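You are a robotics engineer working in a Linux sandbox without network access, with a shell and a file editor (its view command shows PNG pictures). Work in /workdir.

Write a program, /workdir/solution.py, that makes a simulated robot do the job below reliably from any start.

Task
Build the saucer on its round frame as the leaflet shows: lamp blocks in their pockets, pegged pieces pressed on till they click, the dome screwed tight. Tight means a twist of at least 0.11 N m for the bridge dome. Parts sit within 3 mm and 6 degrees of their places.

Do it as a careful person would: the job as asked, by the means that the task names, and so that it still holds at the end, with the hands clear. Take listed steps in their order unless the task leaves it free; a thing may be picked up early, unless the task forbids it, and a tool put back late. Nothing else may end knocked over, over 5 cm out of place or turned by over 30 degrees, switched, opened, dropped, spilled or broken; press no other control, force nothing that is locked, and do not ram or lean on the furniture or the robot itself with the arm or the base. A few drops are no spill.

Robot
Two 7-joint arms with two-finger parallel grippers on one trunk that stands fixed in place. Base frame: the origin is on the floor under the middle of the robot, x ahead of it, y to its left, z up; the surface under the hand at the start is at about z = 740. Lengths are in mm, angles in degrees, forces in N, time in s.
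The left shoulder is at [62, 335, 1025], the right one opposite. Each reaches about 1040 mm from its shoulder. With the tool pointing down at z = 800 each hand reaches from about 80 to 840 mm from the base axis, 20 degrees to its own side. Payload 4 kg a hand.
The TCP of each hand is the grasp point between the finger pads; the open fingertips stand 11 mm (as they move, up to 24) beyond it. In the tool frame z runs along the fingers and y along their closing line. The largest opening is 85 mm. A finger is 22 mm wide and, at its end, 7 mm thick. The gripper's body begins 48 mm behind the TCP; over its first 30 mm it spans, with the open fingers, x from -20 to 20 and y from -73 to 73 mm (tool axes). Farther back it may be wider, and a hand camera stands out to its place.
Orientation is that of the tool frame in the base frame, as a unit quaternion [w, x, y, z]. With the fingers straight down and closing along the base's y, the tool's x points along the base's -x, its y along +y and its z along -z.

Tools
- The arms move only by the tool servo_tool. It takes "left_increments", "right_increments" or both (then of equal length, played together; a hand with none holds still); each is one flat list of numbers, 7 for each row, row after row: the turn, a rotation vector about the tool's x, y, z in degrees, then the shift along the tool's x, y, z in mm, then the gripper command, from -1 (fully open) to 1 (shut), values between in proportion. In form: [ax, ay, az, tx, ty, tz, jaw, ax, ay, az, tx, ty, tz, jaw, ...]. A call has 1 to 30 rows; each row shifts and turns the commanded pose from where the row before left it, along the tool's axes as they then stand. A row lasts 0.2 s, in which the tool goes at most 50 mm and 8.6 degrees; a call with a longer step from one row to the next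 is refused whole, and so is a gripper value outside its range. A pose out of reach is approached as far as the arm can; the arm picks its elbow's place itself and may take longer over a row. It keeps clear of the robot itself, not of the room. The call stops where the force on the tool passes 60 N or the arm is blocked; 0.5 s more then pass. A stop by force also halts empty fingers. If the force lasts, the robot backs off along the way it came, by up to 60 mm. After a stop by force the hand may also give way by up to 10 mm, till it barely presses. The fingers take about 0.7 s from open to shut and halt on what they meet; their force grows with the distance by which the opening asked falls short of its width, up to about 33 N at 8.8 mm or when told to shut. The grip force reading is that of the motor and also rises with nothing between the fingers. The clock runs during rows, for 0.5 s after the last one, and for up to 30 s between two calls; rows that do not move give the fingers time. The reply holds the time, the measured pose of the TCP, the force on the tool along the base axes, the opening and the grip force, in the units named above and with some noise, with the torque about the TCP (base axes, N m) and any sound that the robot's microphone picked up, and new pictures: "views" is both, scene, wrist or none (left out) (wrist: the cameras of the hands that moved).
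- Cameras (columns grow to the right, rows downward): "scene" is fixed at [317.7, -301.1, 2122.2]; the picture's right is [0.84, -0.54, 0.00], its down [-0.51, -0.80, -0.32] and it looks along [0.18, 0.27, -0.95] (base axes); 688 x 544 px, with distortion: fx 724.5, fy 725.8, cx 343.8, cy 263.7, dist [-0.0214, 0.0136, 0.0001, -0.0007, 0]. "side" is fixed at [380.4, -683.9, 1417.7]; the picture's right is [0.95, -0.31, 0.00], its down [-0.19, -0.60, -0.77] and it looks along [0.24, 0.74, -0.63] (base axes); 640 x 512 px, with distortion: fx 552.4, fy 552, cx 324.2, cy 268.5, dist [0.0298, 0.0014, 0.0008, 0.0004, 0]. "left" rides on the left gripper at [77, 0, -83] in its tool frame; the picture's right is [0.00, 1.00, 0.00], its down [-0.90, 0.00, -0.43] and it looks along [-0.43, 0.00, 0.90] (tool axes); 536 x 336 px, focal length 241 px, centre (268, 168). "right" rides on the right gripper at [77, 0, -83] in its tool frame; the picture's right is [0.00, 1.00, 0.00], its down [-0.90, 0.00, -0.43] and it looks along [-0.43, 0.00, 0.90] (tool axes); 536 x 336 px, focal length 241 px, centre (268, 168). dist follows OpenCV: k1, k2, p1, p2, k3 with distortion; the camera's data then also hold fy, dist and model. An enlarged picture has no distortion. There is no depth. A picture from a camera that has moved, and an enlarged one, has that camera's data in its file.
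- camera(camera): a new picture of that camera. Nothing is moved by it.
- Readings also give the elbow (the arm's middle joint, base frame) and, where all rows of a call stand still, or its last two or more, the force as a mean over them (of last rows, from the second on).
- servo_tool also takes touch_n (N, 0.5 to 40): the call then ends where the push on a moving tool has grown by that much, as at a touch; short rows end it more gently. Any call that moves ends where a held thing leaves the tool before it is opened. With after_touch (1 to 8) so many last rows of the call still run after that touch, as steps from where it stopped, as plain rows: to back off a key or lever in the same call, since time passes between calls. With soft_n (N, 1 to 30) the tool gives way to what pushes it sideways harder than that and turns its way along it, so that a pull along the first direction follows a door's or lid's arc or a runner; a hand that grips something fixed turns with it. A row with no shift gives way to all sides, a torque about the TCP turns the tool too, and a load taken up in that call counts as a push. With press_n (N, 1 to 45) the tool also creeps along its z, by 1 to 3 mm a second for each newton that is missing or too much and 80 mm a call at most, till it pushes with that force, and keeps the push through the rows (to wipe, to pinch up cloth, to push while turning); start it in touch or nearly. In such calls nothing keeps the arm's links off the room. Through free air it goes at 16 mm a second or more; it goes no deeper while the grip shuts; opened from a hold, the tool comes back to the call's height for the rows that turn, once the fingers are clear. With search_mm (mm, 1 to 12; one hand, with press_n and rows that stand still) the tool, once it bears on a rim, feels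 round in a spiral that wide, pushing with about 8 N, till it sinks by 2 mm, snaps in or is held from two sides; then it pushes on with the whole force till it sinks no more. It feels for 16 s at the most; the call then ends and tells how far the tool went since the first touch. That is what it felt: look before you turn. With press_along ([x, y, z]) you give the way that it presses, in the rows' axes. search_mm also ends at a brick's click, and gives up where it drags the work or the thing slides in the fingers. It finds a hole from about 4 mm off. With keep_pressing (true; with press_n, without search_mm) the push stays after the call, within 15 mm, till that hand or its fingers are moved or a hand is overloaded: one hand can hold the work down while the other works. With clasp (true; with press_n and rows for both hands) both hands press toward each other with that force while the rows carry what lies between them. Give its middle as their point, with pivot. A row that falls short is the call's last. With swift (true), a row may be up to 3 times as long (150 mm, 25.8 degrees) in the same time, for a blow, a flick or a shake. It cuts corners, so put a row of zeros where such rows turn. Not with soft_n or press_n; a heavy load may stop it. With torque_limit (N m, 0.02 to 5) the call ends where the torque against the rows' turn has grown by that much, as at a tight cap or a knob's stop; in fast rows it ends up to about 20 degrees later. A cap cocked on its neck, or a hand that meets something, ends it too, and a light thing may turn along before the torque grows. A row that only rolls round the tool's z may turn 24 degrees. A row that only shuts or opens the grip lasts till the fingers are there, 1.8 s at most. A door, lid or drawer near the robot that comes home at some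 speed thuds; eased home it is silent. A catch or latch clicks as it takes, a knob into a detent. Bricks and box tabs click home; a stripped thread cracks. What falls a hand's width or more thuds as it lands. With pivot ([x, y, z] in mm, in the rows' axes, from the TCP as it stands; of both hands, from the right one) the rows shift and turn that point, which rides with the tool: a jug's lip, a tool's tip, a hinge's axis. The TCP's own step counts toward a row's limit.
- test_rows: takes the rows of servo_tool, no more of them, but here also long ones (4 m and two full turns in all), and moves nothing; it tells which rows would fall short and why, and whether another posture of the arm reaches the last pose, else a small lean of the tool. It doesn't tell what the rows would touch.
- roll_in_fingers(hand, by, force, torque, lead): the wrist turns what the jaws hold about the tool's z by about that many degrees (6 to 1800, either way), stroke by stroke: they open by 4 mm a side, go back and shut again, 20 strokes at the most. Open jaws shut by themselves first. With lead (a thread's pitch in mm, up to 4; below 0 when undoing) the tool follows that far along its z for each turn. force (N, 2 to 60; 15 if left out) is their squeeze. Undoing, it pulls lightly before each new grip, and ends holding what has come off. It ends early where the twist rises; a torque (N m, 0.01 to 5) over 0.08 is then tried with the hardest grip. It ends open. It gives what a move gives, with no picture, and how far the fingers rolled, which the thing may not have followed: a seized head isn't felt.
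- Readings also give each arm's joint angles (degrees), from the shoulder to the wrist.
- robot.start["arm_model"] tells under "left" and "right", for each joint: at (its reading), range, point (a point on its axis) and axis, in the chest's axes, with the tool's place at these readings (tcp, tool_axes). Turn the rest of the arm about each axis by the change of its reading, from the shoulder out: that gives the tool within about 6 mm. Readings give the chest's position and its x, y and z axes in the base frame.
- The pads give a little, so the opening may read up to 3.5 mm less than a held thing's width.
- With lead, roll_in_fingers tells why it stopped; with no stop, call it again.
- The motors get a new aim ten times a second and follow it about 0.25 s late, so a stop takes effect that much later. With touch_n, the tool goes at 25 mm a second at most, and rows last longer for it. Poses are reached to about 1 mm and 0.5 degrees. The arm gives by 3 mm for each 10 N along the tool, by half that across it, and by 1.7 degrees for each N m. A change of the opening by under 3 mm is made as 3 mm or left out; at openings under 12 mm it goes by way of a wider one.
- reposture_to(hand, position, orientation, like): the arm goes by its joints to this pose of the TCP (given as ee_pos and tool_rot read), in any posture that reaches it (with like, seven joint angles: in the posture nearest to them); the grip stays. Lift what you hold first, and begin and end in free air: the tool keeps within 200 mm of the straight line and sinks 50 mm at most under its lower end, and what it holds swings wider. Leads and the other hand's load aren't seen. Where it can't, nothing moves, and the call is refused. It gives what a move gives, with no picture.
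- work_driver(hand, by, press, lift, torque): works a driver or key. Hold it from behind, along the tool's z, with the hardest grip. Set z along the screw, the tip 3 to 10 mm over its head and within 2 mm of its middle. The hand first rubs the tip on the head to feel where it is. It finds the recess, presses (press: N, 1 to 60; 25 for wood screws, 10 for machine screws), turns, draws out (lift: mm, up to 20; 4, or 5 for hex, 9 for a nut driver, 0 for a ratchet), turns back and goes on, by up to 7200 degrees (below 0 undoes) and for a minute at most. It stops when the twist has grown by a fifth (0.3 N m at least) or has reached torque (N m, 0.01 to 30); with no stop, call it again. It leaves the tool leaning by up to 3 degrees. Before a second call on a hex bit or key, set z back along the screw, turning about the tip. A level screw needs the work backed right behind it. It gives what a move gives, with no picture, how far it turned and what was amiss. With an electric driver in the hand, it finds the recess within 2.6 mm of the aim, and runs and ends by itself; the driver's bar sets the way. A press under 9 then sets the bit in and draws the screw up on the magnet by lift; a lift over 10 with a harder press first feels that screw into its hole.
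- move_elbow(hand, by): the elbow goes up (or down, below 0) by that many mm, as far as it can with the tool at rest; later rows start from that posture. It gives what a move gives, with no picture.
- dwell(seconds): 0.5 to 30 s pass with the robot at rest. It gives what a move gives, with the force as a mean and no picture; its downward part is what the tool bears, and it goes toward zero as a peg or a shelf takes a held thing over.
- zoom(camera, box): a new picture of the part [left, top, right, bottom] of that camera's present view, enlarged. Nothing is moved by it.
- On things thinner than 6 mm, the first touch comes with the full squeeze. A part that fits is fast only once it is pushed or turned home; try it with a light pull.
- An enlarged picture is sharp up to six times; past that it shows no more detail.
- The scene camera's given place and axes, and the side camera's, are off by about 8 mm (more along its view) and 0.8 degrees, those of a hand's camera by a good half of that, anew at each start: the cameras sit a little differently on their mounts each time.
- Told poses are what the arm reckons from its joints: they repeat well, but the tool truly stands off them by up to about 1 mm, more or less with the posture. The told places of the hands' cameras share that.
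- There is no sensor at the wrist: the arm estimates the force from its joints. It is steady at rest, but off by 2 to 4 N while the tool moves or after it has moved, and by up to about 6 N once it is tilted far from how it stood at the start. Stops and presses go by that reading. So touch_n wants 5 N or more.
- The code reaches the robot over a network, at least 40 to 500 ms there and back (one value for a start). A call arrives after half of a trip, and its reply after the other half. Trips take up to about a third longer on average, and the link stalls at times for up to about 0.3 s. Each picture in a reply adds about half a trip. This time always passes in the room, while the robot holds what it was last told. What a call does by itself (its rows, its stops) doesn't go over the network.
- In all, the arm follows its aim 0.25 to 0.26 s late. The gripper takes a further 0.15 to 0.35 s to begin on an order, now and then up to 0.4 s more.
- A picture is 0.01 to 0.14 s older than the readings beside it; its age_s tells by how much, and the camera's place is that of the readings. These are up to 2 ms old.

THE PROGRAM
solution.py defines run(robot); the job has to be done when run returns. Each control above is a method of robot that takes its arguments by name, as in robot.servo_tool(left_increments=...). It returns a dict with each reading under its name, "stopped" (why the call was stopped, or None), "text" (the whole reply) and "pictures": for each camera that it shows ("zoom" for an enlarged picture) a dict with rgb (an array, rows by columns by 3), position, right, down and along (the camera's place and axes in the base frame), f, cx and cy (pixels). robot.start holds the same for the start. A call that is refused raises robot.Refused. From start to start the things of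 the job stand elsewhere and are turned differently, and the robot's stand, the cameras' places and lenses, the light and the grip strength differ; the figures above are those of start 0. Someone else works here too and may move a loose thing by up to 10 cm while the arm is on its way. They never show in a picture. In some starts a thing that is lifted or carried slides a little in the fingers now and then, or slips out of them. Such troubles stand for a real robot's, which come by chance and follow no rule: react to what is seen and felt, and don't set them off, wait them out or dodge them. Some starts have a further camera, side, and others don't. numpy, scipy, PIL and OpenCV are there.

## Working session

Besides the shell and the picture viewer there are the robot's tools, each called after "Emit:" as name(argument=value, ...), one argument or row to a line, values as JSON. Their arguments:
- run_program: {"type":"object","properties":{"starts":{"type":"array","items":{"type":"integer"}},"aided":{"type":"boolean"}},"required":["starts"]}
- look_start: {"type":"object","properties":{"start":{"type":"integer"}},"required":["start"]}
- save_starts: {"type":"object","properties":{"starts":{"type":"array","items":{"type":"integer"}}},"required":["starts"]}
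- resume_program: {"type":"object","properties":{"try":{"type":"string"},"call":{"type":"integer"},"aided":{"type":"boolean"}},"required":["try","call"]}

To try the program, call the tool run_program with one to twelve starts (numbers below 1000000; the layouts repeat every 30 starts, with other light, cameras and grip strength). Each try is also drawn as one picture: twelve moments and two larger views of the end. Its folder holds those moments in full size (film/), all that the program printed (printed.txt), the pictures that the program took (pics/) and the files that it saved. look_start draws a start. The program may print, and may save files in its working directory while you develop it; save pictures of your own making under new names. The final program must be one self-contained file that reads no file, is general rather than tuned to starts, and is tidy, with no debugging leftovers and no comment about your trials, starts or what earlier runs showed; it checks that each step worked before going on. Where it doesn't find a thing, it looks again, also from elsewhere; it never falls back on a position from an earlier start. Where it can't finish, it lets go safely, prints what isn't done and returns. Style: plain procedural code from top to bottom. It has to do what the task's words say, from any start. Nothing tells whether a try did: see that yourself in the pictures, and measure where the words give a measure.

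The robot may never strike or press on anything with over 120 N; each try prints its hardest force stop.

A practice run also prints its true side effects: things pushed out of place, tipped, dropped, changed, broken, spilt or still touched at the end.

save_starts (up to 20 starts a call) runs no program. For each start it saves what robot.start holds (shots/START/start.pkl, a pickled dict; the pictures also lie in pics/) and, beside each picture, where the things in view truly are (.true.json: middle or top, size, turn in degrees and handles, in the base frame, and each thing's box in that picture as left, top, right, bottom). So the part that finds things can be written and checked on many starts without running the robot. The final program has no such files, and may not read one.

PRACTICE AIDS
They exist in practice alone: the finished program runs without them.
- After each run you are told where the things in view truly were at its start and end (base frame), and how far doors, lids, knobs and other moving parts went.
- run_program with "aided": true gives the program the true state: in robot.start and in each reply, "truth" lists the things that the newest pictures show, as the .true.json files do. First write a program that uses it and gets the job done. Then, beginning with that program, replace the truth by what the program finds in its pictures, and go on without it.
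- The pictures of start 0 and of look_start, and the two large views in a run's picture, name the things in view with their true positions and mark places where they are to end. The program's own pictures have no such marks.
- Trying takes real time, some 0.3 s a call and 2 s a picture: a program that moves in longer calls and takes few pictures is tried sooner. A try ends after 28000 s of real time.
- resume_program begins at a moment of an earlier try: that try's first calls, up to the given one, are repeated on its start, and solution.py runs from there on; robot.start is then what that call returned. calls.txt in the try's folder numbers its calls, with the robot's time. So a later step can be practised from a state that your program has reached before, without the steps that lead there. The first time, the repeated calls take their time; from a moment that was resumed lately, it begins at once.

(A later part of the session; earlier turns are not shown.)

```bash
cd /workdir && cat src/40_cam.py src/50_shapes.py src/55_gripper.py
```

```text
# ---------------------------------------------------------------- cameras

MOUNT = shift(77, 0, -83) @ turn([0, -25.5, 0]) @ yaw(90)  # a hand camera in its tool frame
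WIDTH, HEIGHT, FOCAL = 536, 336, 240.7


def camera_pose(view):
    return view["tool"] @ S["mount"][view["hand"]]


def project(view, points):
    """The pixels of points in the base frame."""
    d = apply(inv(camera_pose(view)), points)
    return view["centre"] + view["f"] * d[..., :2] / np.maximum(d[..., 2:], 1)


def picture(hand, box):
    """An enlarged picture of a part of a hand camera's view."""
    shot = S["robot"].zoom(camera=hand, box=[float(v) for v in box])["pictures"]["zoom"]
    told = shift(shot["position"])
    told[:3, :3] = Rotation.from_matrix(np.stack([shot["right"], shot["down"], shot["along"]], 1)).as_matrix()
    return {"hand": hand, "tool": told @ inv(MOUNT), "read": tool(hand), "gap": gap(hand), "rgb": shot["rgb"],
            "f": shot["f"], "centre": np.array([shot["cx"], shot["cy"]]) - 0.5}


def picture_of(hand, points, margin):
    """A picture that takes in some points and a margin around them, as far as the camera's view allows."""
    size = np.array([WIDTH, HEIGHT])
    whole = {"hand": hand, "tool": tool(hand), "f": FOCAL, "centre": size / 2}
    pixels = project(whole, points)
    spare = margin * FOCAL / np.linalg.norm(np.mean(points, 0) - camera_pose(whole)[:3, 3])
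    low, high = np.clip(pixels.min(0) - spare, 0, size), np.clip(pixels.max(0) + spare, 0, size)
    extent = size * np.clip(((high - low) / size).max(), 0.17, 1)
    corner = np.clip((low + high - extent) / 2, 0, size - extent)
    return picture(hand, np.round([*corner, *(corner + extent)]))


def looking(point, distance, facing, lean=25.5):
    """The tool pose whose camera has a point a little above the middle of its view.

    With the usual lean the camera looks straight down; facing is the tool's yaw.
    """
    T = yaw(facing) @ turn([0, lean, 0]) @ DOWN
    sight = (T @ MOUNT)[:3, :3] @ unit([0, -0.12, 1])
    return placed(T @ MOUNT, point - distance * sight) @ inv(MOUNT)


def leaned_into_reach(hand, T, point, most=45):
    """A tool pose tipped about a point towards the shoulder, or away from it, until the arm gets there."""
    axis = unit(np.cross(UP, S["arms"][hand]["shoulder"] - T[:3, 3]))
    for angle in sorted(range(-most, most + 1, 3), key=abs):
        tipped = about(point, angle * axis) @ T
        if within_reach(hand, tipped, 12):
            return tipped
    return T


# ---------------------------------------------------------------- shapes

CELL = 0.4  # the grid of a solid's height maps


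def piece(rings, colour, cut=0):
    """Outlines stacked from bottom to top.  With cut 1 it is a hollow from above, with -1 from below."""
    return {"rings": np.array(rings, float), "colour": colour, "cut": cut}


def drum(profile, colour, cut=0):
    """A round piece from a list of (radius, height)."""
    angles = np.linspace(0, 360, max(24, int(2.2 * np.max(profile, 0)[0])), endpoint=False)
    return piece([polar(r, angles, z) for r, z in profile], colour, cut)


def block(profile, colour, cut=0):
    """A square piece from a list of (half length, half width, height)."""
    along, across = (np.linspace(-1, 1, max(2, int(half)), endpoint=False) for half in profile[0][:2])
    x = np.r_[along, 1 + 0 * across, -along, -1 + 0 * across]
    y = np.r_[-1 + 0 * along, across, 1 + 0 * along, -across]
    return piece([np.c_[a * x, b * y, z + 0 * x] for a, b, z in profile], colour, cut)


def sector(inner, outer, half, low, high, colour, cut=0):
    """A piece of a ring about the saucer's axis.  Its heights are functions of the radius."""
    side = np.linspace(inner, outer, int((outer - inner) / 2.2), endpoint=False)
    out, back = (np.linspace(-half, half, int(r * half / 65) + 2, endpoint=False) for r in (outer, inner))
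    r = np.r_[side, outer + 0 * out, inner + outer - side, inner + 0 * back]
    angle = np.r_[-half + 0 * side, out, half + 0 * side, -back]
    return piece([polar(r, angle, low(r)), polar(r, angle, high(r))], colour, cut)


def moved(T, *pieces):
    return [{**p, "rings": apply(T, p["rings"])} for p in pieces]


def units(vectors):
    return vectors / np.maximum(np.linalg.norm(vectors, axis=-1, keepdims=True), 1e-9)


def mesh(p):
    """The edges of a piece as rows of (middle, stretch, normal, other normal), and its side faces."""
    rings = p["rings"] * [1, 1, -1] if p["cut"] < 0 else p["rings"]
    rings = rings[::-1] if p["cut"] < 0 else rings
    along = np.roll(rings, -1, 1) - rings
    middles = rings + along / 2
    rise = np.diff(rings, axis=0)
    sides = units(np.cross(along[1:] + along[:-1], np.diff(middles, axis=0))) * (-1 if p["cut"] else 1)
    faces = np.concatenate([0 * sides[:1] - UP, sides, 0 * sides[:1] + UP])
    edges = [np.stack([middles, along, faces[:-1], faces[1:]], -2).reshape(-1, 4, 3)]
    spots = []
    for band, normals in enumerate(sides):
        count = int(np.abs(rise[band, :, 2]).max() / 2.5 + 0.7)
        for share in (np.arange(count) + 0.5) / max(count, 1):
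            points = rings[band] + share * rise[band]
            edges.append(np.stack([points, rise[band] / count, np.roll(normals, 1, 0), normals], 1))
            spots.append(np.stack([points + along[band] / 2, normals], 1))
    edges, spots = np.concatenate(edges), np.concatenate(spots + [np.zeros((0, 2, 3))])
    flip = [1, 1, -1 if p["cut"] < 0 else 1]
    return edges * flip, spots * flip


def cells_of(solid, points):
    """Where points, in a solid's own frame, lie on its height maps."""
    cells = ((points[..., :2] - solid["low"][:2]) / CELL + 0.5).astype(int)
    cells = np.clip(cells, 0, np.array(solid["top"].shape) - 1)
    return cells[..., 0], cells[..., 1]


def contains(solid, points):
    cells = cells_of(solid, points)
    return (points[..., 2] < solid["top"][cells]) & (points[..., 2] > solid["bottom"][cells])


def build(pieces):
    """A solid: its height maps, the edges that may show, and spots of its surface with their colours."""
    corners = np.concatenate([p["rings"].reshape(-1, 3) for p in pieces])
    low, high = corners.min(0) - 1, corners.max(0) + 1
    x, y = np.meshgrid(*(np.arange(low[i], high[i], CELL) for i in (0, 1)), indexing="ij")
    radius = np.hypot(x, y)
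    top, bottom, paint = np.full(x.shape, -99.0), np.full(x.shape, 99.0), np.zeros(x.shape, np.uint8)
    for p in pieces:
        for ring in p["rings"]:
            outline = np.round((ring[:, 1::-1] - low[1::-1]) / CELL * 16).astype(np.int32)
            where = np.nonzero(cv2.fillPoly(np.zeros(x.shape, np.uint8), [outline], 1, shift=4))
            radii = np.hypot(ring[:, 0], ring[:, 1])
            z = np.interp(radius[where], np.sort(radii), ring[np.argsort(radii), 2])
            before = top[where]
            if p["cut"] >= 0:
                top[where] = np.minimum(before, z) if p["cut"] else np.maximum(before, z)
            if p["cut"] <= 0:
                bottom[where] = np.maximum(bottom[where], z) if p["cut"] else np.minimum(bottom[where], z)
            paint[where] = np.where(top[where] != before, COLOURS.index(p["colour"]), paint[where])
    solid = {"low": low, "high": high, "top": top, "bottom": bottom}

    meshes = [mesh(p) for p in pieces]
    edges = np.concatenate([m[0] for m in meshes])
    steep = np.where(np.abs(edges[:, 2:3, 2]) < np.abs(edges[:, 3:4, 2]), edges[:, 2], edges[:, 3])
    flat = (edges[:, 2] + edges[:, 3] - steep)[:, 2:] * UP
    bent = (edges[:, 2] * edges[:, 3]).sum(1) < 0.99999
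    solid["edges"] = edges[bent & ~contains(solid, edges[:, 0] + 0.7 * steep - 0.03 * flat)]

    plain = (cv2.dilate(paint, np.ones((5, 5))) == cv2.erode(paint, np.ones((5, 5)))) & (top > bottom)
    every = int(np.clip(np.sqrt(plain.sum() / 300), 3, 10))
    plain &= (np.indices(x.shape) % every == 0).all(0)
    lids = [np.stack([np.c_[x[plain], y[plain], z[plain]], np.tile(way * UP, (plain.sum(), 1))], 1)
            for z, way in ((top, 1), (bottom, -1))]
    spots = np.concatenate(lids + [m[1] for m in meshes])
    colours = np.concatenate([paint[plain], np.full(plain.sum(), COLOURS.index(pieces[0]["colour"]))]
                             + [np.full(len(m[1]), COLOURS.index(p["colour"])) for m, p in zip(meshes, pieces)])
    bare = ~contains(solid, spots[:, 0] + 0.7 * spots[:, 1])
    solid["spots"], solid["colours"] = spots[bare], colours[bare]
    solid["points"] = np.concatenate([solid["edges"][:, 0], solid["spots"][:, 0]])
    filled = top > bottom
    solid["areas"] = {COLOURS[c]: (paint[filled] == c).sum() for c in np.unique(solid["colours"])}
    solid["centre"] = np.array([x[filled].mean(), y[filled].mean(), (top + bottom)[filled].mean() / 2])
    solid["size"] = np.linalg.norm(solid["points"] - solid["centre"], axis=1).max()
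    return solid


# ---------------------------------------------------------------- the kit

# log(red / green) and log(blue / green), the spread of each, and the range of log brightness against the mat's
TINTS = {"grey": (0.02, -0.01, 0.17, 0.17, -0.1, 1.5), "black": (0.05, 0, 0.25, 0.25, -3, 0.25),
         "white": (0.02, 0, 0.15, 0.15, 0.7, 3), "cream": (0.05, -0.15, 0.15, 0.2, 0.4, 3),
         "amber": (0.2, -0.9, 0.35, 1.0, 0.2, 3), "metal": (0.1, -0.1, 0.3, 0.3, -1, 3),
         "red": (0.95, -0.1, 0.4, 0.4, -0.7, 1), "beacon": (1.15, -0.05, 0.9, 0.3, -1.5, 2),
         "orange": (0.62, -0.85, 0.33, 0.33, -0.1, 1.2), "yellow": (0.24, -1.3, 0.45, 0.45, 0, 1.2),
         "green": (-0.65, -0.56, 0.23, 0.23, -0.5, 0.7), "teal": (-0.68, 0.04, 0.23, 0.23, -0.2, 1),
         "blue": (-0.39, 0.59, 0.25, 0.25, -0.4, 0.8), "purple": (0.37, 0.56, 0.3, 0.3, -0.2, 1),
         "board": (-0.35, -0.35, 0.22, 0.22, -0.3, 0.9), "dome": (-0.45, 0.35, 0.3, 0.3, -0.8, 1.2),
         "mat": (-0.41, -0.19, 0.15, 0.15, -1.5, 0.6)}
COLOURS = list(TINTS)
FLOOR, DECK = 3.0, 8.0  # the frame's floor and the top of its ribs
PANELS = {"yellow": 96, "blue": 152, "red": 40, "black": -40, "orange": -96, "green": -152}
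HULLS = {"teal": -68, "white": 180, "purple": 68}
KIT = ["yellow panel", "blue panel", "red panel", "orange panel", "green panel", "teal hull", "purple hull",
       "black panel", "white hull", "tower", "board", "dome", "beacon", "wedge", "lamp"]  # the most distinct first
ROUND = ("tower", "dome", "beacon")
POCKET = 94.5  # the radius at which the lamps sit
MAT = 10.0  # the mat's thickness


def level(z):
    return lambda r: z + 0 * r


def vault(inner, outer, high, drop, lift=0.0):
    """The top of a deck piece, which falls away towards its rim."""
    return lambda r: high + lift - drop * np.clip((r - inner) / (outer - inner), 0, 1) ** 1.6


def frame_pieces():
    pieces = [drum([(118, 0), (118, DECK)], "grey"), drum([(111, FLOOR), (111, DECK)], "grey", 1),
              drum([(76, FLOOR), (76, DECK)], "grey"), drum([(67, FLOOR), (67, DECK)], "grey", 1),
              drum([(32, FLOOR), (32, DECK)], "grey"), drum([(2.9, DECK), (2.9, 52.2), (2.1, 53)], "metal")]
    for angle in (12, 68, 124, 180, -124, -68, -12):
        pieces += moved(yaw(angle) @ shift(72, 0, 0), block([(42, 2.6, FLOOR), (42, 2.6, DECK)], "grey"))
    bosses = [(94, a) for a in (26, 61, 78.5, 117, 131, 173, -166, -137, -113.5, -81, -61, -25)]
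    bosses += [(50, a) for a in (46, 104, 151, -144, -104, -32)] + [(52, 0), (83, 0)]
    for r, angle in bosses:
        pieces += moved(shift(polar(r, angle)), drum([(5.2, FLOOR), (5.2, DECK)], "grey"),
                        drum([(1.8, DECK), (1.8, DECK + 5), (1.2, DECK + 6)], "grey"))
    for y in (-14, 14):
        pieces += moved(shift(4.8, y, 0), drum([(1.8, DECK), (1.8, DECK + 3), (1.2, DECK + 3.5)], "grey"))
    for colour, angle in PANELS.items():
        pieces += moved(shift(polar(81.5, angle)), drum([(5.2, FLOOR), (5.2, FLOOR + 0.1)], colour))
        pieces += moved(pocket_seat(angle), block([(14.4, 6.4, 0), (14.4, 6.4, 4.6)], "grey"),
                        block([(12.5, 5.0, 0), (13.3, 5.3, 4.6)], "grey", 1))
    for colour, angle in HULLS.items():
        pieces += moved(shift(polar(50, angle + 14)), drum([(5.2, FLOOR), (5.2, FLOOR + 0.1)], colour))
    return pieces


def pocket_seat(angle):
    return yaw(angle) @ shift(POCKET, 0, FLOOR) @ yaw(90)


def lamp_pieces():
    pieces = [block([(12, 4.5, 0), (12, 4.5, 12)], "cream")]
    for x in (-7, 0, 7):
        pieces += moved(shift(x, 0, 0), drum([(2.1, 12), (2.1, 12.6)], "amber"))
    return pieces


def panel_pieces(colour):
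    top = 72, 117, 14.7, 5.6
    return [sector(72, 117, 27.5, level(0), vault(*top), "grey"),
            sector(76.5, 92.5, 11, vault(*top), vault(*top, 0.4), colour)]


def hull_pieces(colour):
    top = 28, 71, 28, 4
    return [sector(28, 71, 55.5, level(0), vault(*top), "grey"),
            sector(35.7, 47.8, 36.4, vault(*top), vault(*top, 0.4), colour)]


def wedge_pieces():
    top = 28, 117, 28, 8
    pieces = [sector(28, 117, 11.5, level(0), vault(*top), "grey")]
    pieces += moved(shift(9.5, 0, 0), sector(20.5, 105.5, 11.5, level(0), level(18), "grey", -1))
    for x in (52, 83):
        pieces += moved(shift(x, 0, 0), drum([(5, 0), (5, 18)], "grey"), drum([(2.4, 0), (2.4, 7)], "grey", -1))
    return pieces + moved(shift(92, 0, 0), block([(19.8, 12.9, 20), (19.8, 12.9, 33.5)], "grey")) + moved(
        shift(90, 0, 0), drum([(2.4, 33.5), (2.4, 41.6)], "grey"))


def board_pieces():
    pieces = [drum([(23, 8), (23, 9.6)], "board"), drum([(8, 0), (8, 19)], "black"),
              drum([(3.45, 0), (3.45, 19)], "black", 1)]
    pieces += moved(shift(-16.5, 0, 0), block([(3.5, 7, 9.6), (3.5, 7, 14.9)], "white"))
    for angle in range(-120, 121, 40):
        pieces += moved(yaw(angle) @ shift(18, 0, 0), block([(1.5, 2, 9.6), (1.5, 2, 11)], "cream"))
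    return pieces


def tower_pieces():
    return [drum([(26.5, 0), (27, 0.5), (27, 34.6), (25, 36.6)], "grey"), drum([(3.4, 0), (3.4, 36.6)], "black", 1)]


def dome_pieces():
    cap = [(20.5 * np.sin(a), 20.5 * np.cos(a) - 3.15) for a in np.radians(np.linspace(47.9, 4, 8))]
    return [drum([(16.2, 0), (16.2, 9.5), (15.4, 10.6)], "metal"), drum(cap, "dome")]


def beacon_pieces():
    return [drum([(6.8, 0), (6.8, 12.2), (6, 12.5)], "beacon")]


def seat_of(name):
    """A thing's place in the frame's own axes."""
    places = {"dome": (0, 0, DECK + 36.6), "beacon": (90, 0, DECK + 33.7)}
    return yaw({**PANELS, **HULLS}.get(name.split()[0], 0)) @ shift(*places.get(name, (0, 0, DECK)))


def steps():
    """The leaflet's steps in their order: the name of each thing and its place."""
    names = ["board", *(colour + " panel" for colour in PANELS), *(colour + " hull" for colour in HULLS),
             "wedge", "tower", "dome", "beacon"]
    return [("lamp", pocket_seat(angle)) for angle in PANELS.values()] + [(name, seat_of(name)) for name in names]


def make_solids():
    pieces = {"frame": frame_pieces(), "lamp": lamp_pieces(), "board": board_pieces(), "wedge": wedge_pieces(),
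              "tower": tower_pieces(), "dome": dome_pieces(), "beacon": beacon_pieces()}
    pieces.update({colour + " panel": panel_pieces(colour) for colour in PANELS})
    pieces.update({colour + " hull": hull_pieces(colour) for colour in HULLS})
    S["pieces"] = pieces
    S["solids"] = {name: build(pieces[name]) for name in pieces}


# ---------------------------------------------------------------- the gripper's shape

def fingertip(opening):
    """How far the fingertips stand beyond the TCP."""
    return np.sqrt(57.5 ** 2 - (opening / 2 - 5.7) ** 2) - 33


def gripper_boxes(opening):
    """The hand as boxes (lowest corner, highest corner) in the tool frame, from the fingertips upwards."""
    tip, pad = fingertip(opening), opening / 2
    finger = [[[-11, pad, tip - 20], [11, pad + 7.5, tip]],
              [[-13.5, pad, tip - 40], [13.5, pad + 15, tip - 20]],
              [[-19, pad, -78], [19, pad + 33, tip - 40]]]
    boxes = [[[a[0], min(s * a[1], s * b[1]), a[2]], [b[0], max(s * a[1], s * b[1]), b[2]]]
             for a, b in finger for s in (1, -1)]
    body = [[[-20, -pad - 1, -78], [20, pad + 1, -48]], [[-20, -68, -105], [20, 68, -60]],
            [[-58, -42, -125], [42, 42, -72]], [[-46, -46, -330], [46, 46, -125]]]
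    cameras = [[[35, -16, -125], [104, 16, -74]], [[30, -48, -190], [82, 48, -125]]]
    return np.array(boxes + body + cameras, float)


def hand_points(opening):
    """Points all over the hand, in the tool frame."""
    points = []
    for low, high in gripper_boxes(opening):
        counts = np.ceil((high - low) / 10).astype(int)
        shares = np.argwhere(np.ones(counts + 1)) / counts
        points.append(low + (high - low) * shares[((shares == 0) | (shares == 1)).any(1)])
    return np.concatenate(points)
```

```bash
cd /workdir && cat src/60_fit.py src/65_search.py
```

```text
# ---------------------------------------------------------------- fitting a solid's edges to pictures

def span_in_box(starts, rays, low, high):
    """The shares of their lengths at which rays enter and leave a box."""
    rays = np.where(np.abs(rays) < 1e-9, 1e-9, rays)
    a, b = (low - starts) / rays, (high - starts) / rays
    return np.maximum(np.minimum(a, b).max(-1), 0), np.minimum(np.maximum(a, b).min(-1), 1)


def behind(solid, pose, points, eye):
    """Which points a solid hides from the eye."""
    starts = apply(inv(pose), points)
    rays = apply(inv(pose), eye) - starts
    enter, leave = span_in_box(starts, rays, solid["low"], solid["high"])
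    hidden = leave > enter
    shares = enter[hidden, None] + (leave - enter)[hidden, None] * np.linspace(0, 1, 28) ** 1.5
    hidden[hidden] = contains(solid, starts[hidden, None] + shares[..., None] * rays[hidden, None]).any(1)
    return hidden


def in_sight(solid, pose, view, points, normals, others=()):
    """Which surface points lie in the picture, hidden neither by solids nor by the fingers."""
    eye = camera_pose(view)[:3, 3]
    pixels = project(view, points)
    seen = ((pixels > 4) & (pixels < np.array(view["rgb"].shape[1::-1]) - 5)).all(1)
    starts = apply(inv(view["tool"]), points[seen])[:, None]
    boxes = gripper_boxes(view["gap"])[:8] + [[-1.2, -0.5, 0], [1.2, 0.5, 1.2]]
    enter, leave = span_in_box(starts, apply(inv(view["tool"]), eye) - starts, boxes[:, 0], boxes[:, 1])
    seen[seen] = (leave < enter).all(1)
    lifted = points + 0.7 * normals + 0.5 * units(eye - points)
    for other in [(solid, pose), *others]:
        seen[seen] = ~behind(*other, lifted[seen], eye)
    return seen


def facing_edges(solid, pose, towards):
    """The creases and outlines that face an eye: points, directions, outward normals and how clear they are."""
    edges = solid["edges"] @ pose[:3, :3].T
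    points, directions, normals = edges[:, 0] + pose[:3, 3], edges[:, 1], edges[:, 2:]
    front = (normals * (towards - points)[:, None]).sum(2) > 0
    crease = (normals[:, 0] * normals[:, 1]).sum(1) < 0.85
    shown = (front[:, 0] != front[:, 1]) | (front[:, 0] & crease)
    normals = normals[shown] * front[shown, :, None]
    lit = normals[:, :, 2].max(1)
    clear = np.interp(lit, [0.2, 0.8], [0.3, 1.0])
    return points[shown], directions[shown], units(normals.sum(1)), clear


def evenly(keep, stretches, most):
    """The numbers of some of the kept edges, evenly spread over their length."""
    lengths = np.linalg.norm(stretches, axis=1) * keep
    return np.nonzero(np.diff(np.floor(np.cumsum(lengths) / max(lengths.sum() / most, 1.0)), prepend=0))[0]


def visible_edges(solid, pose, view, others=(), most=700):
    points, directions, normals, clear = facing_edges(solid, pose, camera_pose(view)[:3, 3])
    keep = evenly(in_sight(solid, pose, view, points, normals, others), directions, most)
    return apply(inv(pose), points[keep]), units(directions[keep]) @ pose[:3, :3], clear[keep]


def smoothed(view, level):
    """The picture, made smaller by so many halvings."""
    if level not in view.setdefault("levels", {}):
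        view["levels"][level] = cv2.pyrDown(smoothed(view, level - 1)) if level else cv2.GaussianBlur(
            view["rgb"].astype(np.float32), (0, 0), 0.7)
    return view["levels"][level]


def find_edges(view, pixels, normals, reach):
    """Looks along each normal for the nearest clear edge.  Gives its offset in pixels and its strength."""
    level = int(np.clip(np.log2(reach / 4.5), 0, 3))
    scale = 2 ** level
    offsets = np.arange(-np.ceil(2 * reach / scale) - 2, np.ceil(2 * reach / scale) + 3) / 2
    line = pixels[:, None] / scale + offsets[:, None] * normals[:, None]
    beside = 1.3 * normals[:, None, ::-1] * [1, -1]
    colours = sum(cv2.remap(smoothed(view, level), (line + side * beside).astype(np.float32), None,
                            cv2.INTER_CUBIC, borderMode=cv2.BORDER_REPLICATE) for side in (-1, 0, 1)) / 3
    slope = np.linalg.norm(colours[:, 2:] - colours[:, :-2], axis=2)
    before, here, after, offsets = slope[:, :-2], slope[:, 1:-1], slope[:, 2:], offsets[2:-2] * scale
    strength = np.where((here >= before) & (here > after), here / (here + 15), 0)
    best = np.arange(len(pixels)), np.argmax(strength * np.exp(-0.5 * (offsets / reach) ** 2), 1)
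    fine = 0.25 * scale * (before[best] - after[best]) / np.minimum(before[best] - 2 * here[best] + after[best], -1e-6)
    return offsets[best[1]] + np.clip(fine, -scale / 4, scale / 4), strength[best]


def edge_rows(solid, pose, view, edges, reach):
    """For each edge point: how a motion of the solid shifts it, its miss (both in mm) and its strength."""
    camera = camera_pose(view)
    points = apply(pose, edges[0])
    pixels = project(view, points)
    normals = units((project(view, points + 0.1 * edges[1] @ pose[:3, :3].T) - pixels)[:, ::-1] * [1, -1])
    local = apply(inv(camera), points)
    size = np.maximum(local[:, 2], 20) / view["f"]
    pull = np.c_[normals, -(normals * local[:, :2]).sum(1) / np.maximum(local[:, 2], 20)] @ camera[:3, :3].T
    offsets, strength = find_edges(view, pixels, normals, np.clip(reach / size.mean(), 1.6, 50))
    levers = np.radians(np.cross(points - apply(pose, solid["centre"]), pull))
    return np.c_[pull, levers], offsets * size, strength, size.mean()


def nudged(solid, pose, step):
    return shift(step[:3]) @ about(apply(pose, solid["centre"]), step[3:]) @ pose


def fit(solid, pose, views, reaches=(5, 3, 2, 1, 0.5), doubt=(10, 10, 10, 15, 15, 15), others=(), axes=np.eye(4)):
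    """Moves a solid till its edges lie on those of the pictures.

    The search for edges narrows through the reaches.  The doubt tells how far the given pose may be off,
    along and about the given axes.  Gives the pose, the share of the edges that were met, and the information matrix.
    """
    weigh = np.kron(np.eye(2), axes[:3, :3]) / doubt
    prior, start = weigh @ weigh.T, pose
    met, information = 0.0, prior
    for reach in reaches:
        seen = [(view, visible_edges(solid, pose, view, others)) for view in views]
        seen = [(view, edges) for view, edges in seen if len(edges[0]) > 8]
        if not seen:
            return pose, 0.0, prior
        clear = np.concatenate([edges[2] for _, edges in seen])
        for _ in range(2):
            rows = [edge_rows(solid, pose, view, edges, reach) for view, edges in seen]
            J, miss, strength = (np.concatenate([row[i] for row in rows]) for i in range(3))
            pixel = np.concatenate([np.full(len(row[1]), row[3]) for row in rows])
            spread = np.maximum(reach / 3, 0.5 * pixel + 0.05)
            gone = np.r_[apply(pose, solid["centre"]) - apply(start, solid["centre"]), rotvec(pose @ inv(start))]
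            step = np.zeros(6)
            for softness in (2, 1.5, 1, 1):
                close = 1 / (1 + ((miss - J @ step) / (softness * spread)) ** 2)
                weights = 0.15 * clear * strength ** 2 * (close / spread) ** 2
                information = J.T @ (weights[:, None] * J) + prior
                step = np.linalg.solve(information, J.T @ (weights * miss) - prior @ gone)
            pose = nudged(solid, pose, step)
        hits = np.minimum(1.6 * strength, 1) * np.exp(-((miss - J @ step) / (pixel + 0.25)) ** 2)
        met = hits @ clear / clear.sum()
    return pose, met, information


# ---------------------------------------------------------------- finding a solid in pictures

def tints(rgb):
    rgb = np.log(rgb.astype(np.float32) + 4)
    return np.stack([rgb[..., 0] - rgb[..., 1], rgb[..., 2] - rgb[..., 1], np.log(np.exp(rgb).mean(-1))], -1)


def colour_cast(views):
    """How far a camera's tints are off, judged by the mat."""
    pixels = np.concatenate([tints(view["rgb"][::4, ::4]).reshape(-1, 3) for view in views])[:, :2]
    return np.median(pixels[pixels[:, 0] < -0.22], 0) - TINTS["mat"][:2]


def true_tints(view, rgb):
    """Tints without the camera's cast, and brightness against that of the mat."""
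    if "cast" not in view:
        pixels = tints(view["rgb"][::4, ::4]).reshape(-1, 3) - [*S["cast"][view["hand"]], 0]
        shades = np.where(pixels[:, 0] < -0.22, 0, np.where(pixels[:, 1] < -0.25, 0.33, 0.5))
        mat = pixels[:, 0] < -0.22
        lit = mat if mat.mean() > 0.1 else pixels[:, 2] > np.median(pixels[:, 2]) - 0.5
        view["cast"] = np.array([*S["cast"][view["hand"]], np.median((pixels[:, 2] - shades)[lit])], np.float32)
    return tints(rgb) - view["cast"]


def likeness(values, colour):
    """How well tints agree with a colour, from 0 to 1."""
    a, b, spread_a, spread_b, dark, bright = TINTS[colour]
    off = np.maximum(dark - values[..., 2], 0) + np.maximum(values[..., 2] - bright, 0)
    return np.exp(-np.hypot((values[..., 0] - a) / spread_a, (values[..., 1] - b) / spread_b) ** 3 - (off / 0.2) ** 2)


def ground(view, pixels, z):
    """Where the rays of pixels meet a level plane."""
    camera = camera_pose(view)
    pixels = np.asarray(pixels, float)
    rays = np.concatenate([(pixels - view["centre"]) / view["f"], 1 + 0 * pixels[..., :1]], -1) @ camera[:3, :3].T
    return camera[:3, 3] + rays * (camera[2, 3] - z) / np.maximum(-rays[..., 2:], 0.5)


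def level_view(view, grid, cell):
    """The true tints that a picture shows on a grid of points, its colours there, and where it shows them."""
    pixels = project(view, grid).astype(np.float32)
    size = np.linalg.norm(camera_pose(view)[2, 3] - grid[0, 0, 2]) / view["f"]
    level = int(np.clip(np.log2(cell / size), 0, 3))
    rgb = cv2.remap(smoothed(view, level), pixels / 2 ** level, None, cv2.INTER_LINEAR, borderMode=cv2.BORDER_REPLICATE)
    return true_tints(view, rgb), rgb, ((pixels > 1) & (pixels < np.array(view["rgb"].shape[1::-1]) - 2)).all(-1)


def level_grid(low, high, cell, z):
    x, y = np.meshgrid(np.arange(low[0], high[0], cell), np.arange(low[1], high[1], cell), indexing="ij")
    return np.stack([x, y, z + 0 * x], -1)


def plan(view, cell):
    """A picture redrawn as from straight above, with a blurred map of the directions of its edges."""
    if cell not in view.setdefault("plans", {}):
        corners = ground(view, [[0, 0], [WIDTH, 0], [0, HEIGHT], [WIDTH, HEIGHT]], S["table"] + 20)
        grid = level_grid(corners.min(0), corners.max(0), cell, S["table"] + 20)
        values, rgb, shown = level_view(view, grid, cell)
        gx, gy = (cv2.Sobel(rgb, -1, *order) / 8 for order in ((0, 1), (1, 0)))
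        xx, yy, xy = (gx * gx).sum(2), (gy * gy).sum(2), (gx * gy).sum(2)
        field = np.stack([yy - xx, -2 * xy], -1) * (shown / (xx + yy + 15 ** 2))[..., None]
        view["plans"][cell] = {"grid": grid, "tints": values, "shown": shown, "colours": {},
                               "field": 1.5 * cv2.GaussianBlur(field.astype(np.float32), (0, 0), 1.0)}
    return view["plans"][cell]


def colour_map(flat, colour):
    if colour not in flat["colours"]:
        flat["colours"][colour] = (likeness(flat["tints"], colour) * flat["shown"]).astype(np.float32)
    return flat["colours"][colour]


def upper_spots(solid, pose, sees):
    """The spots of a solid that face up and are seen, by their colours."""
    points, normals = apply(pose, solid["spots"][:, 0]), solid["spots"][:, 1] @ pose[:3, :3].T
    keep = normals[:, 2] > 0.6
    keep[keep] = sees(points[keep], normals[keep])
    groups = {COLOURS[c]: points[keep & (solid["colours"] == c)] for c in np.unique(solid["colours"][keep])}
    return {colour: group[::len(group) // 40 + 1] for colour, group in groups.items() if len(group) > 2}


def template(solid, lie):
    """What a solid that lies a certain way shows from straight above."""
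    pose = lie @ shift(-solid["centre"])

    def sees(points, normals):
        return ~behind(solid, pose, points + 0.7 * normals + 0.5 * UP, 1e4 * UP)

    points, stretches, normals, clear = facing_edges(solid, pose, 1e4 * UP)
    keep = evenly((clear > 0.6) & sees(points, normals), stretches, 30 + 2 * solid["size"])
    return {"pose": pose, "edges": points[keep], "angles": np.degrees(np.arctan2(*stretches[keep, 1::-1].T)),
            "spots": upper_spots(solid, pose, sees), "top": points[keep, 2].mean(),
            "foot": apply(pose, solid["points"])[:, 2].min()}


def lies(name):
    """The ways that a thing may lie, as turns from upright."""
    if name == "lamp":
        return [turn([0, pitch, 0]) @ turn([roll, 0, 0])
                for roll, pitch in ((0, 0), (45, 0), (90, 0), (0, 38), (90, 38), (0, 90))]
    if name == "wedge":
        sides = [turn([side * roll, 0, 0]) @ yaw(-side * 11.5) for side in (1, -1) for roll in (45, 90, 125, 155)]
        return [np.eye(4), turn([180, 0, 0])] + sides
    return [np.eye(4)] + [turn([0, pitch, 0]) for pitch in {"beacon": [90], "board": [28, -28]}.get(name, [])]


def guesses(name, view, allowed):
    """Rough poses of a thing in one picture, each with a score.  allowed tells where its middle may be."""
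    solid = S["solids"][name]
    cell = 1.0 if solid["size"] < 25 else 2.0 if solid["size"] < 100 else 2.5
    flat, eye, found = plan(view, cell), camera_pose(view)[:3, 3], []
    if "templates" not in solid:
        solid["templates"] = [template(solid, lie) for lie in lies(name)]
    for shape in solid["templates"]:
        scale = (eye[2] - S["table"] - 20) / (eye[2] - S["table"] - 8 - shape["top"] + shape["foot"]) / cell
        likely = flat["shown"].copy()
        for colour, spots in shape["spots"].items():
            width = 2 * int(scale * np.hypot(*spots[:, :2].T).max()) + 3
            wanted = 0.25 * scale ** 2 * CELL ** 2 * min(solid["areas"][colour], 0.5 * (width / scale / CELL) ** 2)
            if name != "frame" or colour == "grey":
                likely &= cv2.boxFilter(colour_map(flat, colour), -1, (width, width), normalize=False) > wanted
        cells = np.argwhere(likely)[allowed(flat["grid"][likely])]
        stride = int(np.sqrt(len(cells) / 1500)) + 1
        cells = cells[(cells % stride == 0).all(1)]
        if not len(cells):
            continue
        rim = int(scale * solid["size"]) + 2
        rows = flat["shown"].shape[1] + 2 * rim
        starts = (cells + rim) @ [rows, 1]
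        field = np.pad(flat["field"][..., 0] + 1j * flat["field"][..., 1], rim).ravel()
        maps = {colour: np.pad(colour_map(flat, colour), rim).ravel() for colour in shape["spots"]}
        angles = np.arange(0, 360, min(12, 200 * cell / solid["size"]))
        angles = angles[:1] if name in ROUND and tilt(shape["pose"]) < 1 else angles
        scores = np.zeros((len(angles), len(cells)))
        for i, angle in enumerate(angles):
            def places(points):
                return starts[:, None] + np.round(scale * apply(yaw(angle), points)[:, :2]).astype(int) @ [rows, 1]

            wave = np.exp(-2j * np.radians(shape["angles"] + angle)).astype(np.complex64)
            scores[i] = (field[places(shape["edges"])] @ wave).real / len(wave)
            scores[i] += np.mean([maps[colour][places(spots)].mean(1) for colour, spots in shape["spots"].items()], 0)
        for _ in range(8 if name == "lamp" else 2):
            i, k = np.unravel_index(np.argmax(scores), scores.shape)
            pose = stood(solid, yaw(angles[i]) @ shape["pose"], shape["top"], eye, flat["grid"][tuple(cells[k])])
            found.append((scores[i, k], pose))
            near = np.hypot(*(cells - cells[k]).T) * cell < 0.6 * solid["size"]
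            scores[np.ix_(np.abs(wrap(angles - np.array(angles[i]))) < (999 if name == "lamp" else 40), near)] = 0
    return found


def support(points):
    """The height of the mat or the table under points."""
    return S["table"] + MAT * on_mat(points)


def over_frame(points):
    """How high the frame, as far as it is built, stands over the mat under points."""
    solid = S["solids"]["frame"]
    return np.maximum(solid["top"][cells_of(solid, apply(inv(S["frame"]), points))], 0) if "frame" in S else 0.0


def stood(solid, pose, top, eye, through):
    """Stands a centred solid on what is under it so that its top, seen from the eye, shows at a given point."""
    position = through
    for _ in range(2):
        points = apply(shift(*position[:2], 0) @ pose, solid["points"][::5])
        low = points[:, 2] < points[:, 2].min() + 3
        raised = 0 if solid is S["solids"]["frame"] else np.percentile(over_frame(points[low]), 80)
        z = support(points[low]).mean() + raised - points[:, 2].min()
        position = eye + (through - eye) * (z + top - eye[2]) / (through[2] - eye[2]) - top * UP
    return shift(position) @ pose


def colours_met(solid, pose, views, others=()):
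    """How well the pictures show a solid's colours where they belong, from 0 to 1."""
    shares = {}
    for view in views:
        spots = upper_spots(solid, pose, lambda points, normals: in_sight(solid, pose, view, points, normals, others))
        for colour, points in spots.items():
            u, v = np.round(project(view, points)).astype(int).T
            shares.setdefault(colour, []).extend(likeness(true_tints(view, smoothed(view, 0)[v, u]), colour))
    return np.mean([np.mean(share) for share in shares.values()]) if shares else 0.0


def showing(views, solid, pose, most=3):
    """The pictures that show a solid's middle, those from steepest above first."""
    middle = apply(pose, solid["centre"])
    views = [view for view in views if (np.abs(project(view, middle) - [WIDTH / 2, HEIGHT / 2]) < [WIDTH / 2, HEIGHT / 2]).all()]
    return sorted(views, key=lambda view: unit(middle - camera_pose(view)[:3, 3])[2])[:most]


def lights_showing(pose, view):
    """How squarely a lamp block's top faces a camera, and how much yellower it is where the lights belong."""
    spots = np.array([[x, y, 12.2] for y in (0, -3.2, 3.2) for x in (-7, 0, 7)])
    points = apply(pose, spots)
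    if not in_sight(S["solids"]["lamp"], pose, view, points, np.tile(pose[:3, 2], (9, 1))).all():
        return 0.0, 0.0
    blue = tints(cv2.remap(smoothed(view, 0), project(view, points[None]).astype(np.float32), None, cv2.INTER_LINEAR))[0, :, 1]
    return unit(camera_pose(view)[:3, 3] - points[1]) @ pose[:3, 2], np.median(blue[3:]) - blue[:3].mean()


def right_way_up(pose, views):
    """A lamp block's outline fits two ways.  The face that shows best tells which is the right one."""
    poses = pose, pose @ about([0, 0, 6], [180, 0, 0])
    _, yellower, face = max((*lights_showing(poses[face], view), face) for face in (0, 1) for view in views)
    return poses[face if yellower > 0.07 else 1 - face]


def levelled(solid, pose):
    """A pose set exactly level, where the thing lies nearly so on flat ground."""
    axis = max((sign * pose[:3, i] for i in range(3) for sign in (1, -1)), key=lambda axis: axis[2])
    points = apply(pose, solid["points"])
    if angle_between(axis, UP) > 5 or np.ptp(support(points) + over_frame(points)) > 0:
        return pose
    return about(apply(pose, solid["centre"]), unit(np.cross(axis, UP)) * angle_between(axis, UP)) @ pose


def refined(name, pose, views, reaches=(6, 4, 3, 2, 1)):
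    """How well the pictures agree with a rough pose once it is fitted to them, and that pose."""
    solid = S["solids"][name]
    views = showing(views, solid, pose)
    others = [(S["solids"]["frame"], S["frame"])] if name != "frame" and on_frame(apply(pose, solid["centre"]), 30) else []
    scale = np.clip(solid["size"] / 30, 0.6, 1)
    pose, met, _ = fit(solid, pose, views, [scale * reach for reach in reaches], (5, 5, 4, 12, 12, 12), others)
    if name == "lamp" and views:
        pose, met, _ = fit(solid, right_way_up(pose, views), views, [0.5], others=others)
    return (2 * met + colours_met(solid, pose, views, others)) / 3, pose


def search(name, views, allowed, tries=6):
    """The poses at which the pictures may show a thing, the best first, each with its agreement."""
    rough = sorted((guess for view in views for guess in guesses(name, view, allowed)), key=lambda guess: -guess[0])
    found = [refined(name, pose, views) for score, pose in rough[:tries] if score > 0.5]
    found = [(score, pose) for score, pose in found if allowed(apply(pose, [S["solids"][name]["centre"]]))[0]]
    return sorted(found, key=lambda entry: -entry[0])
```

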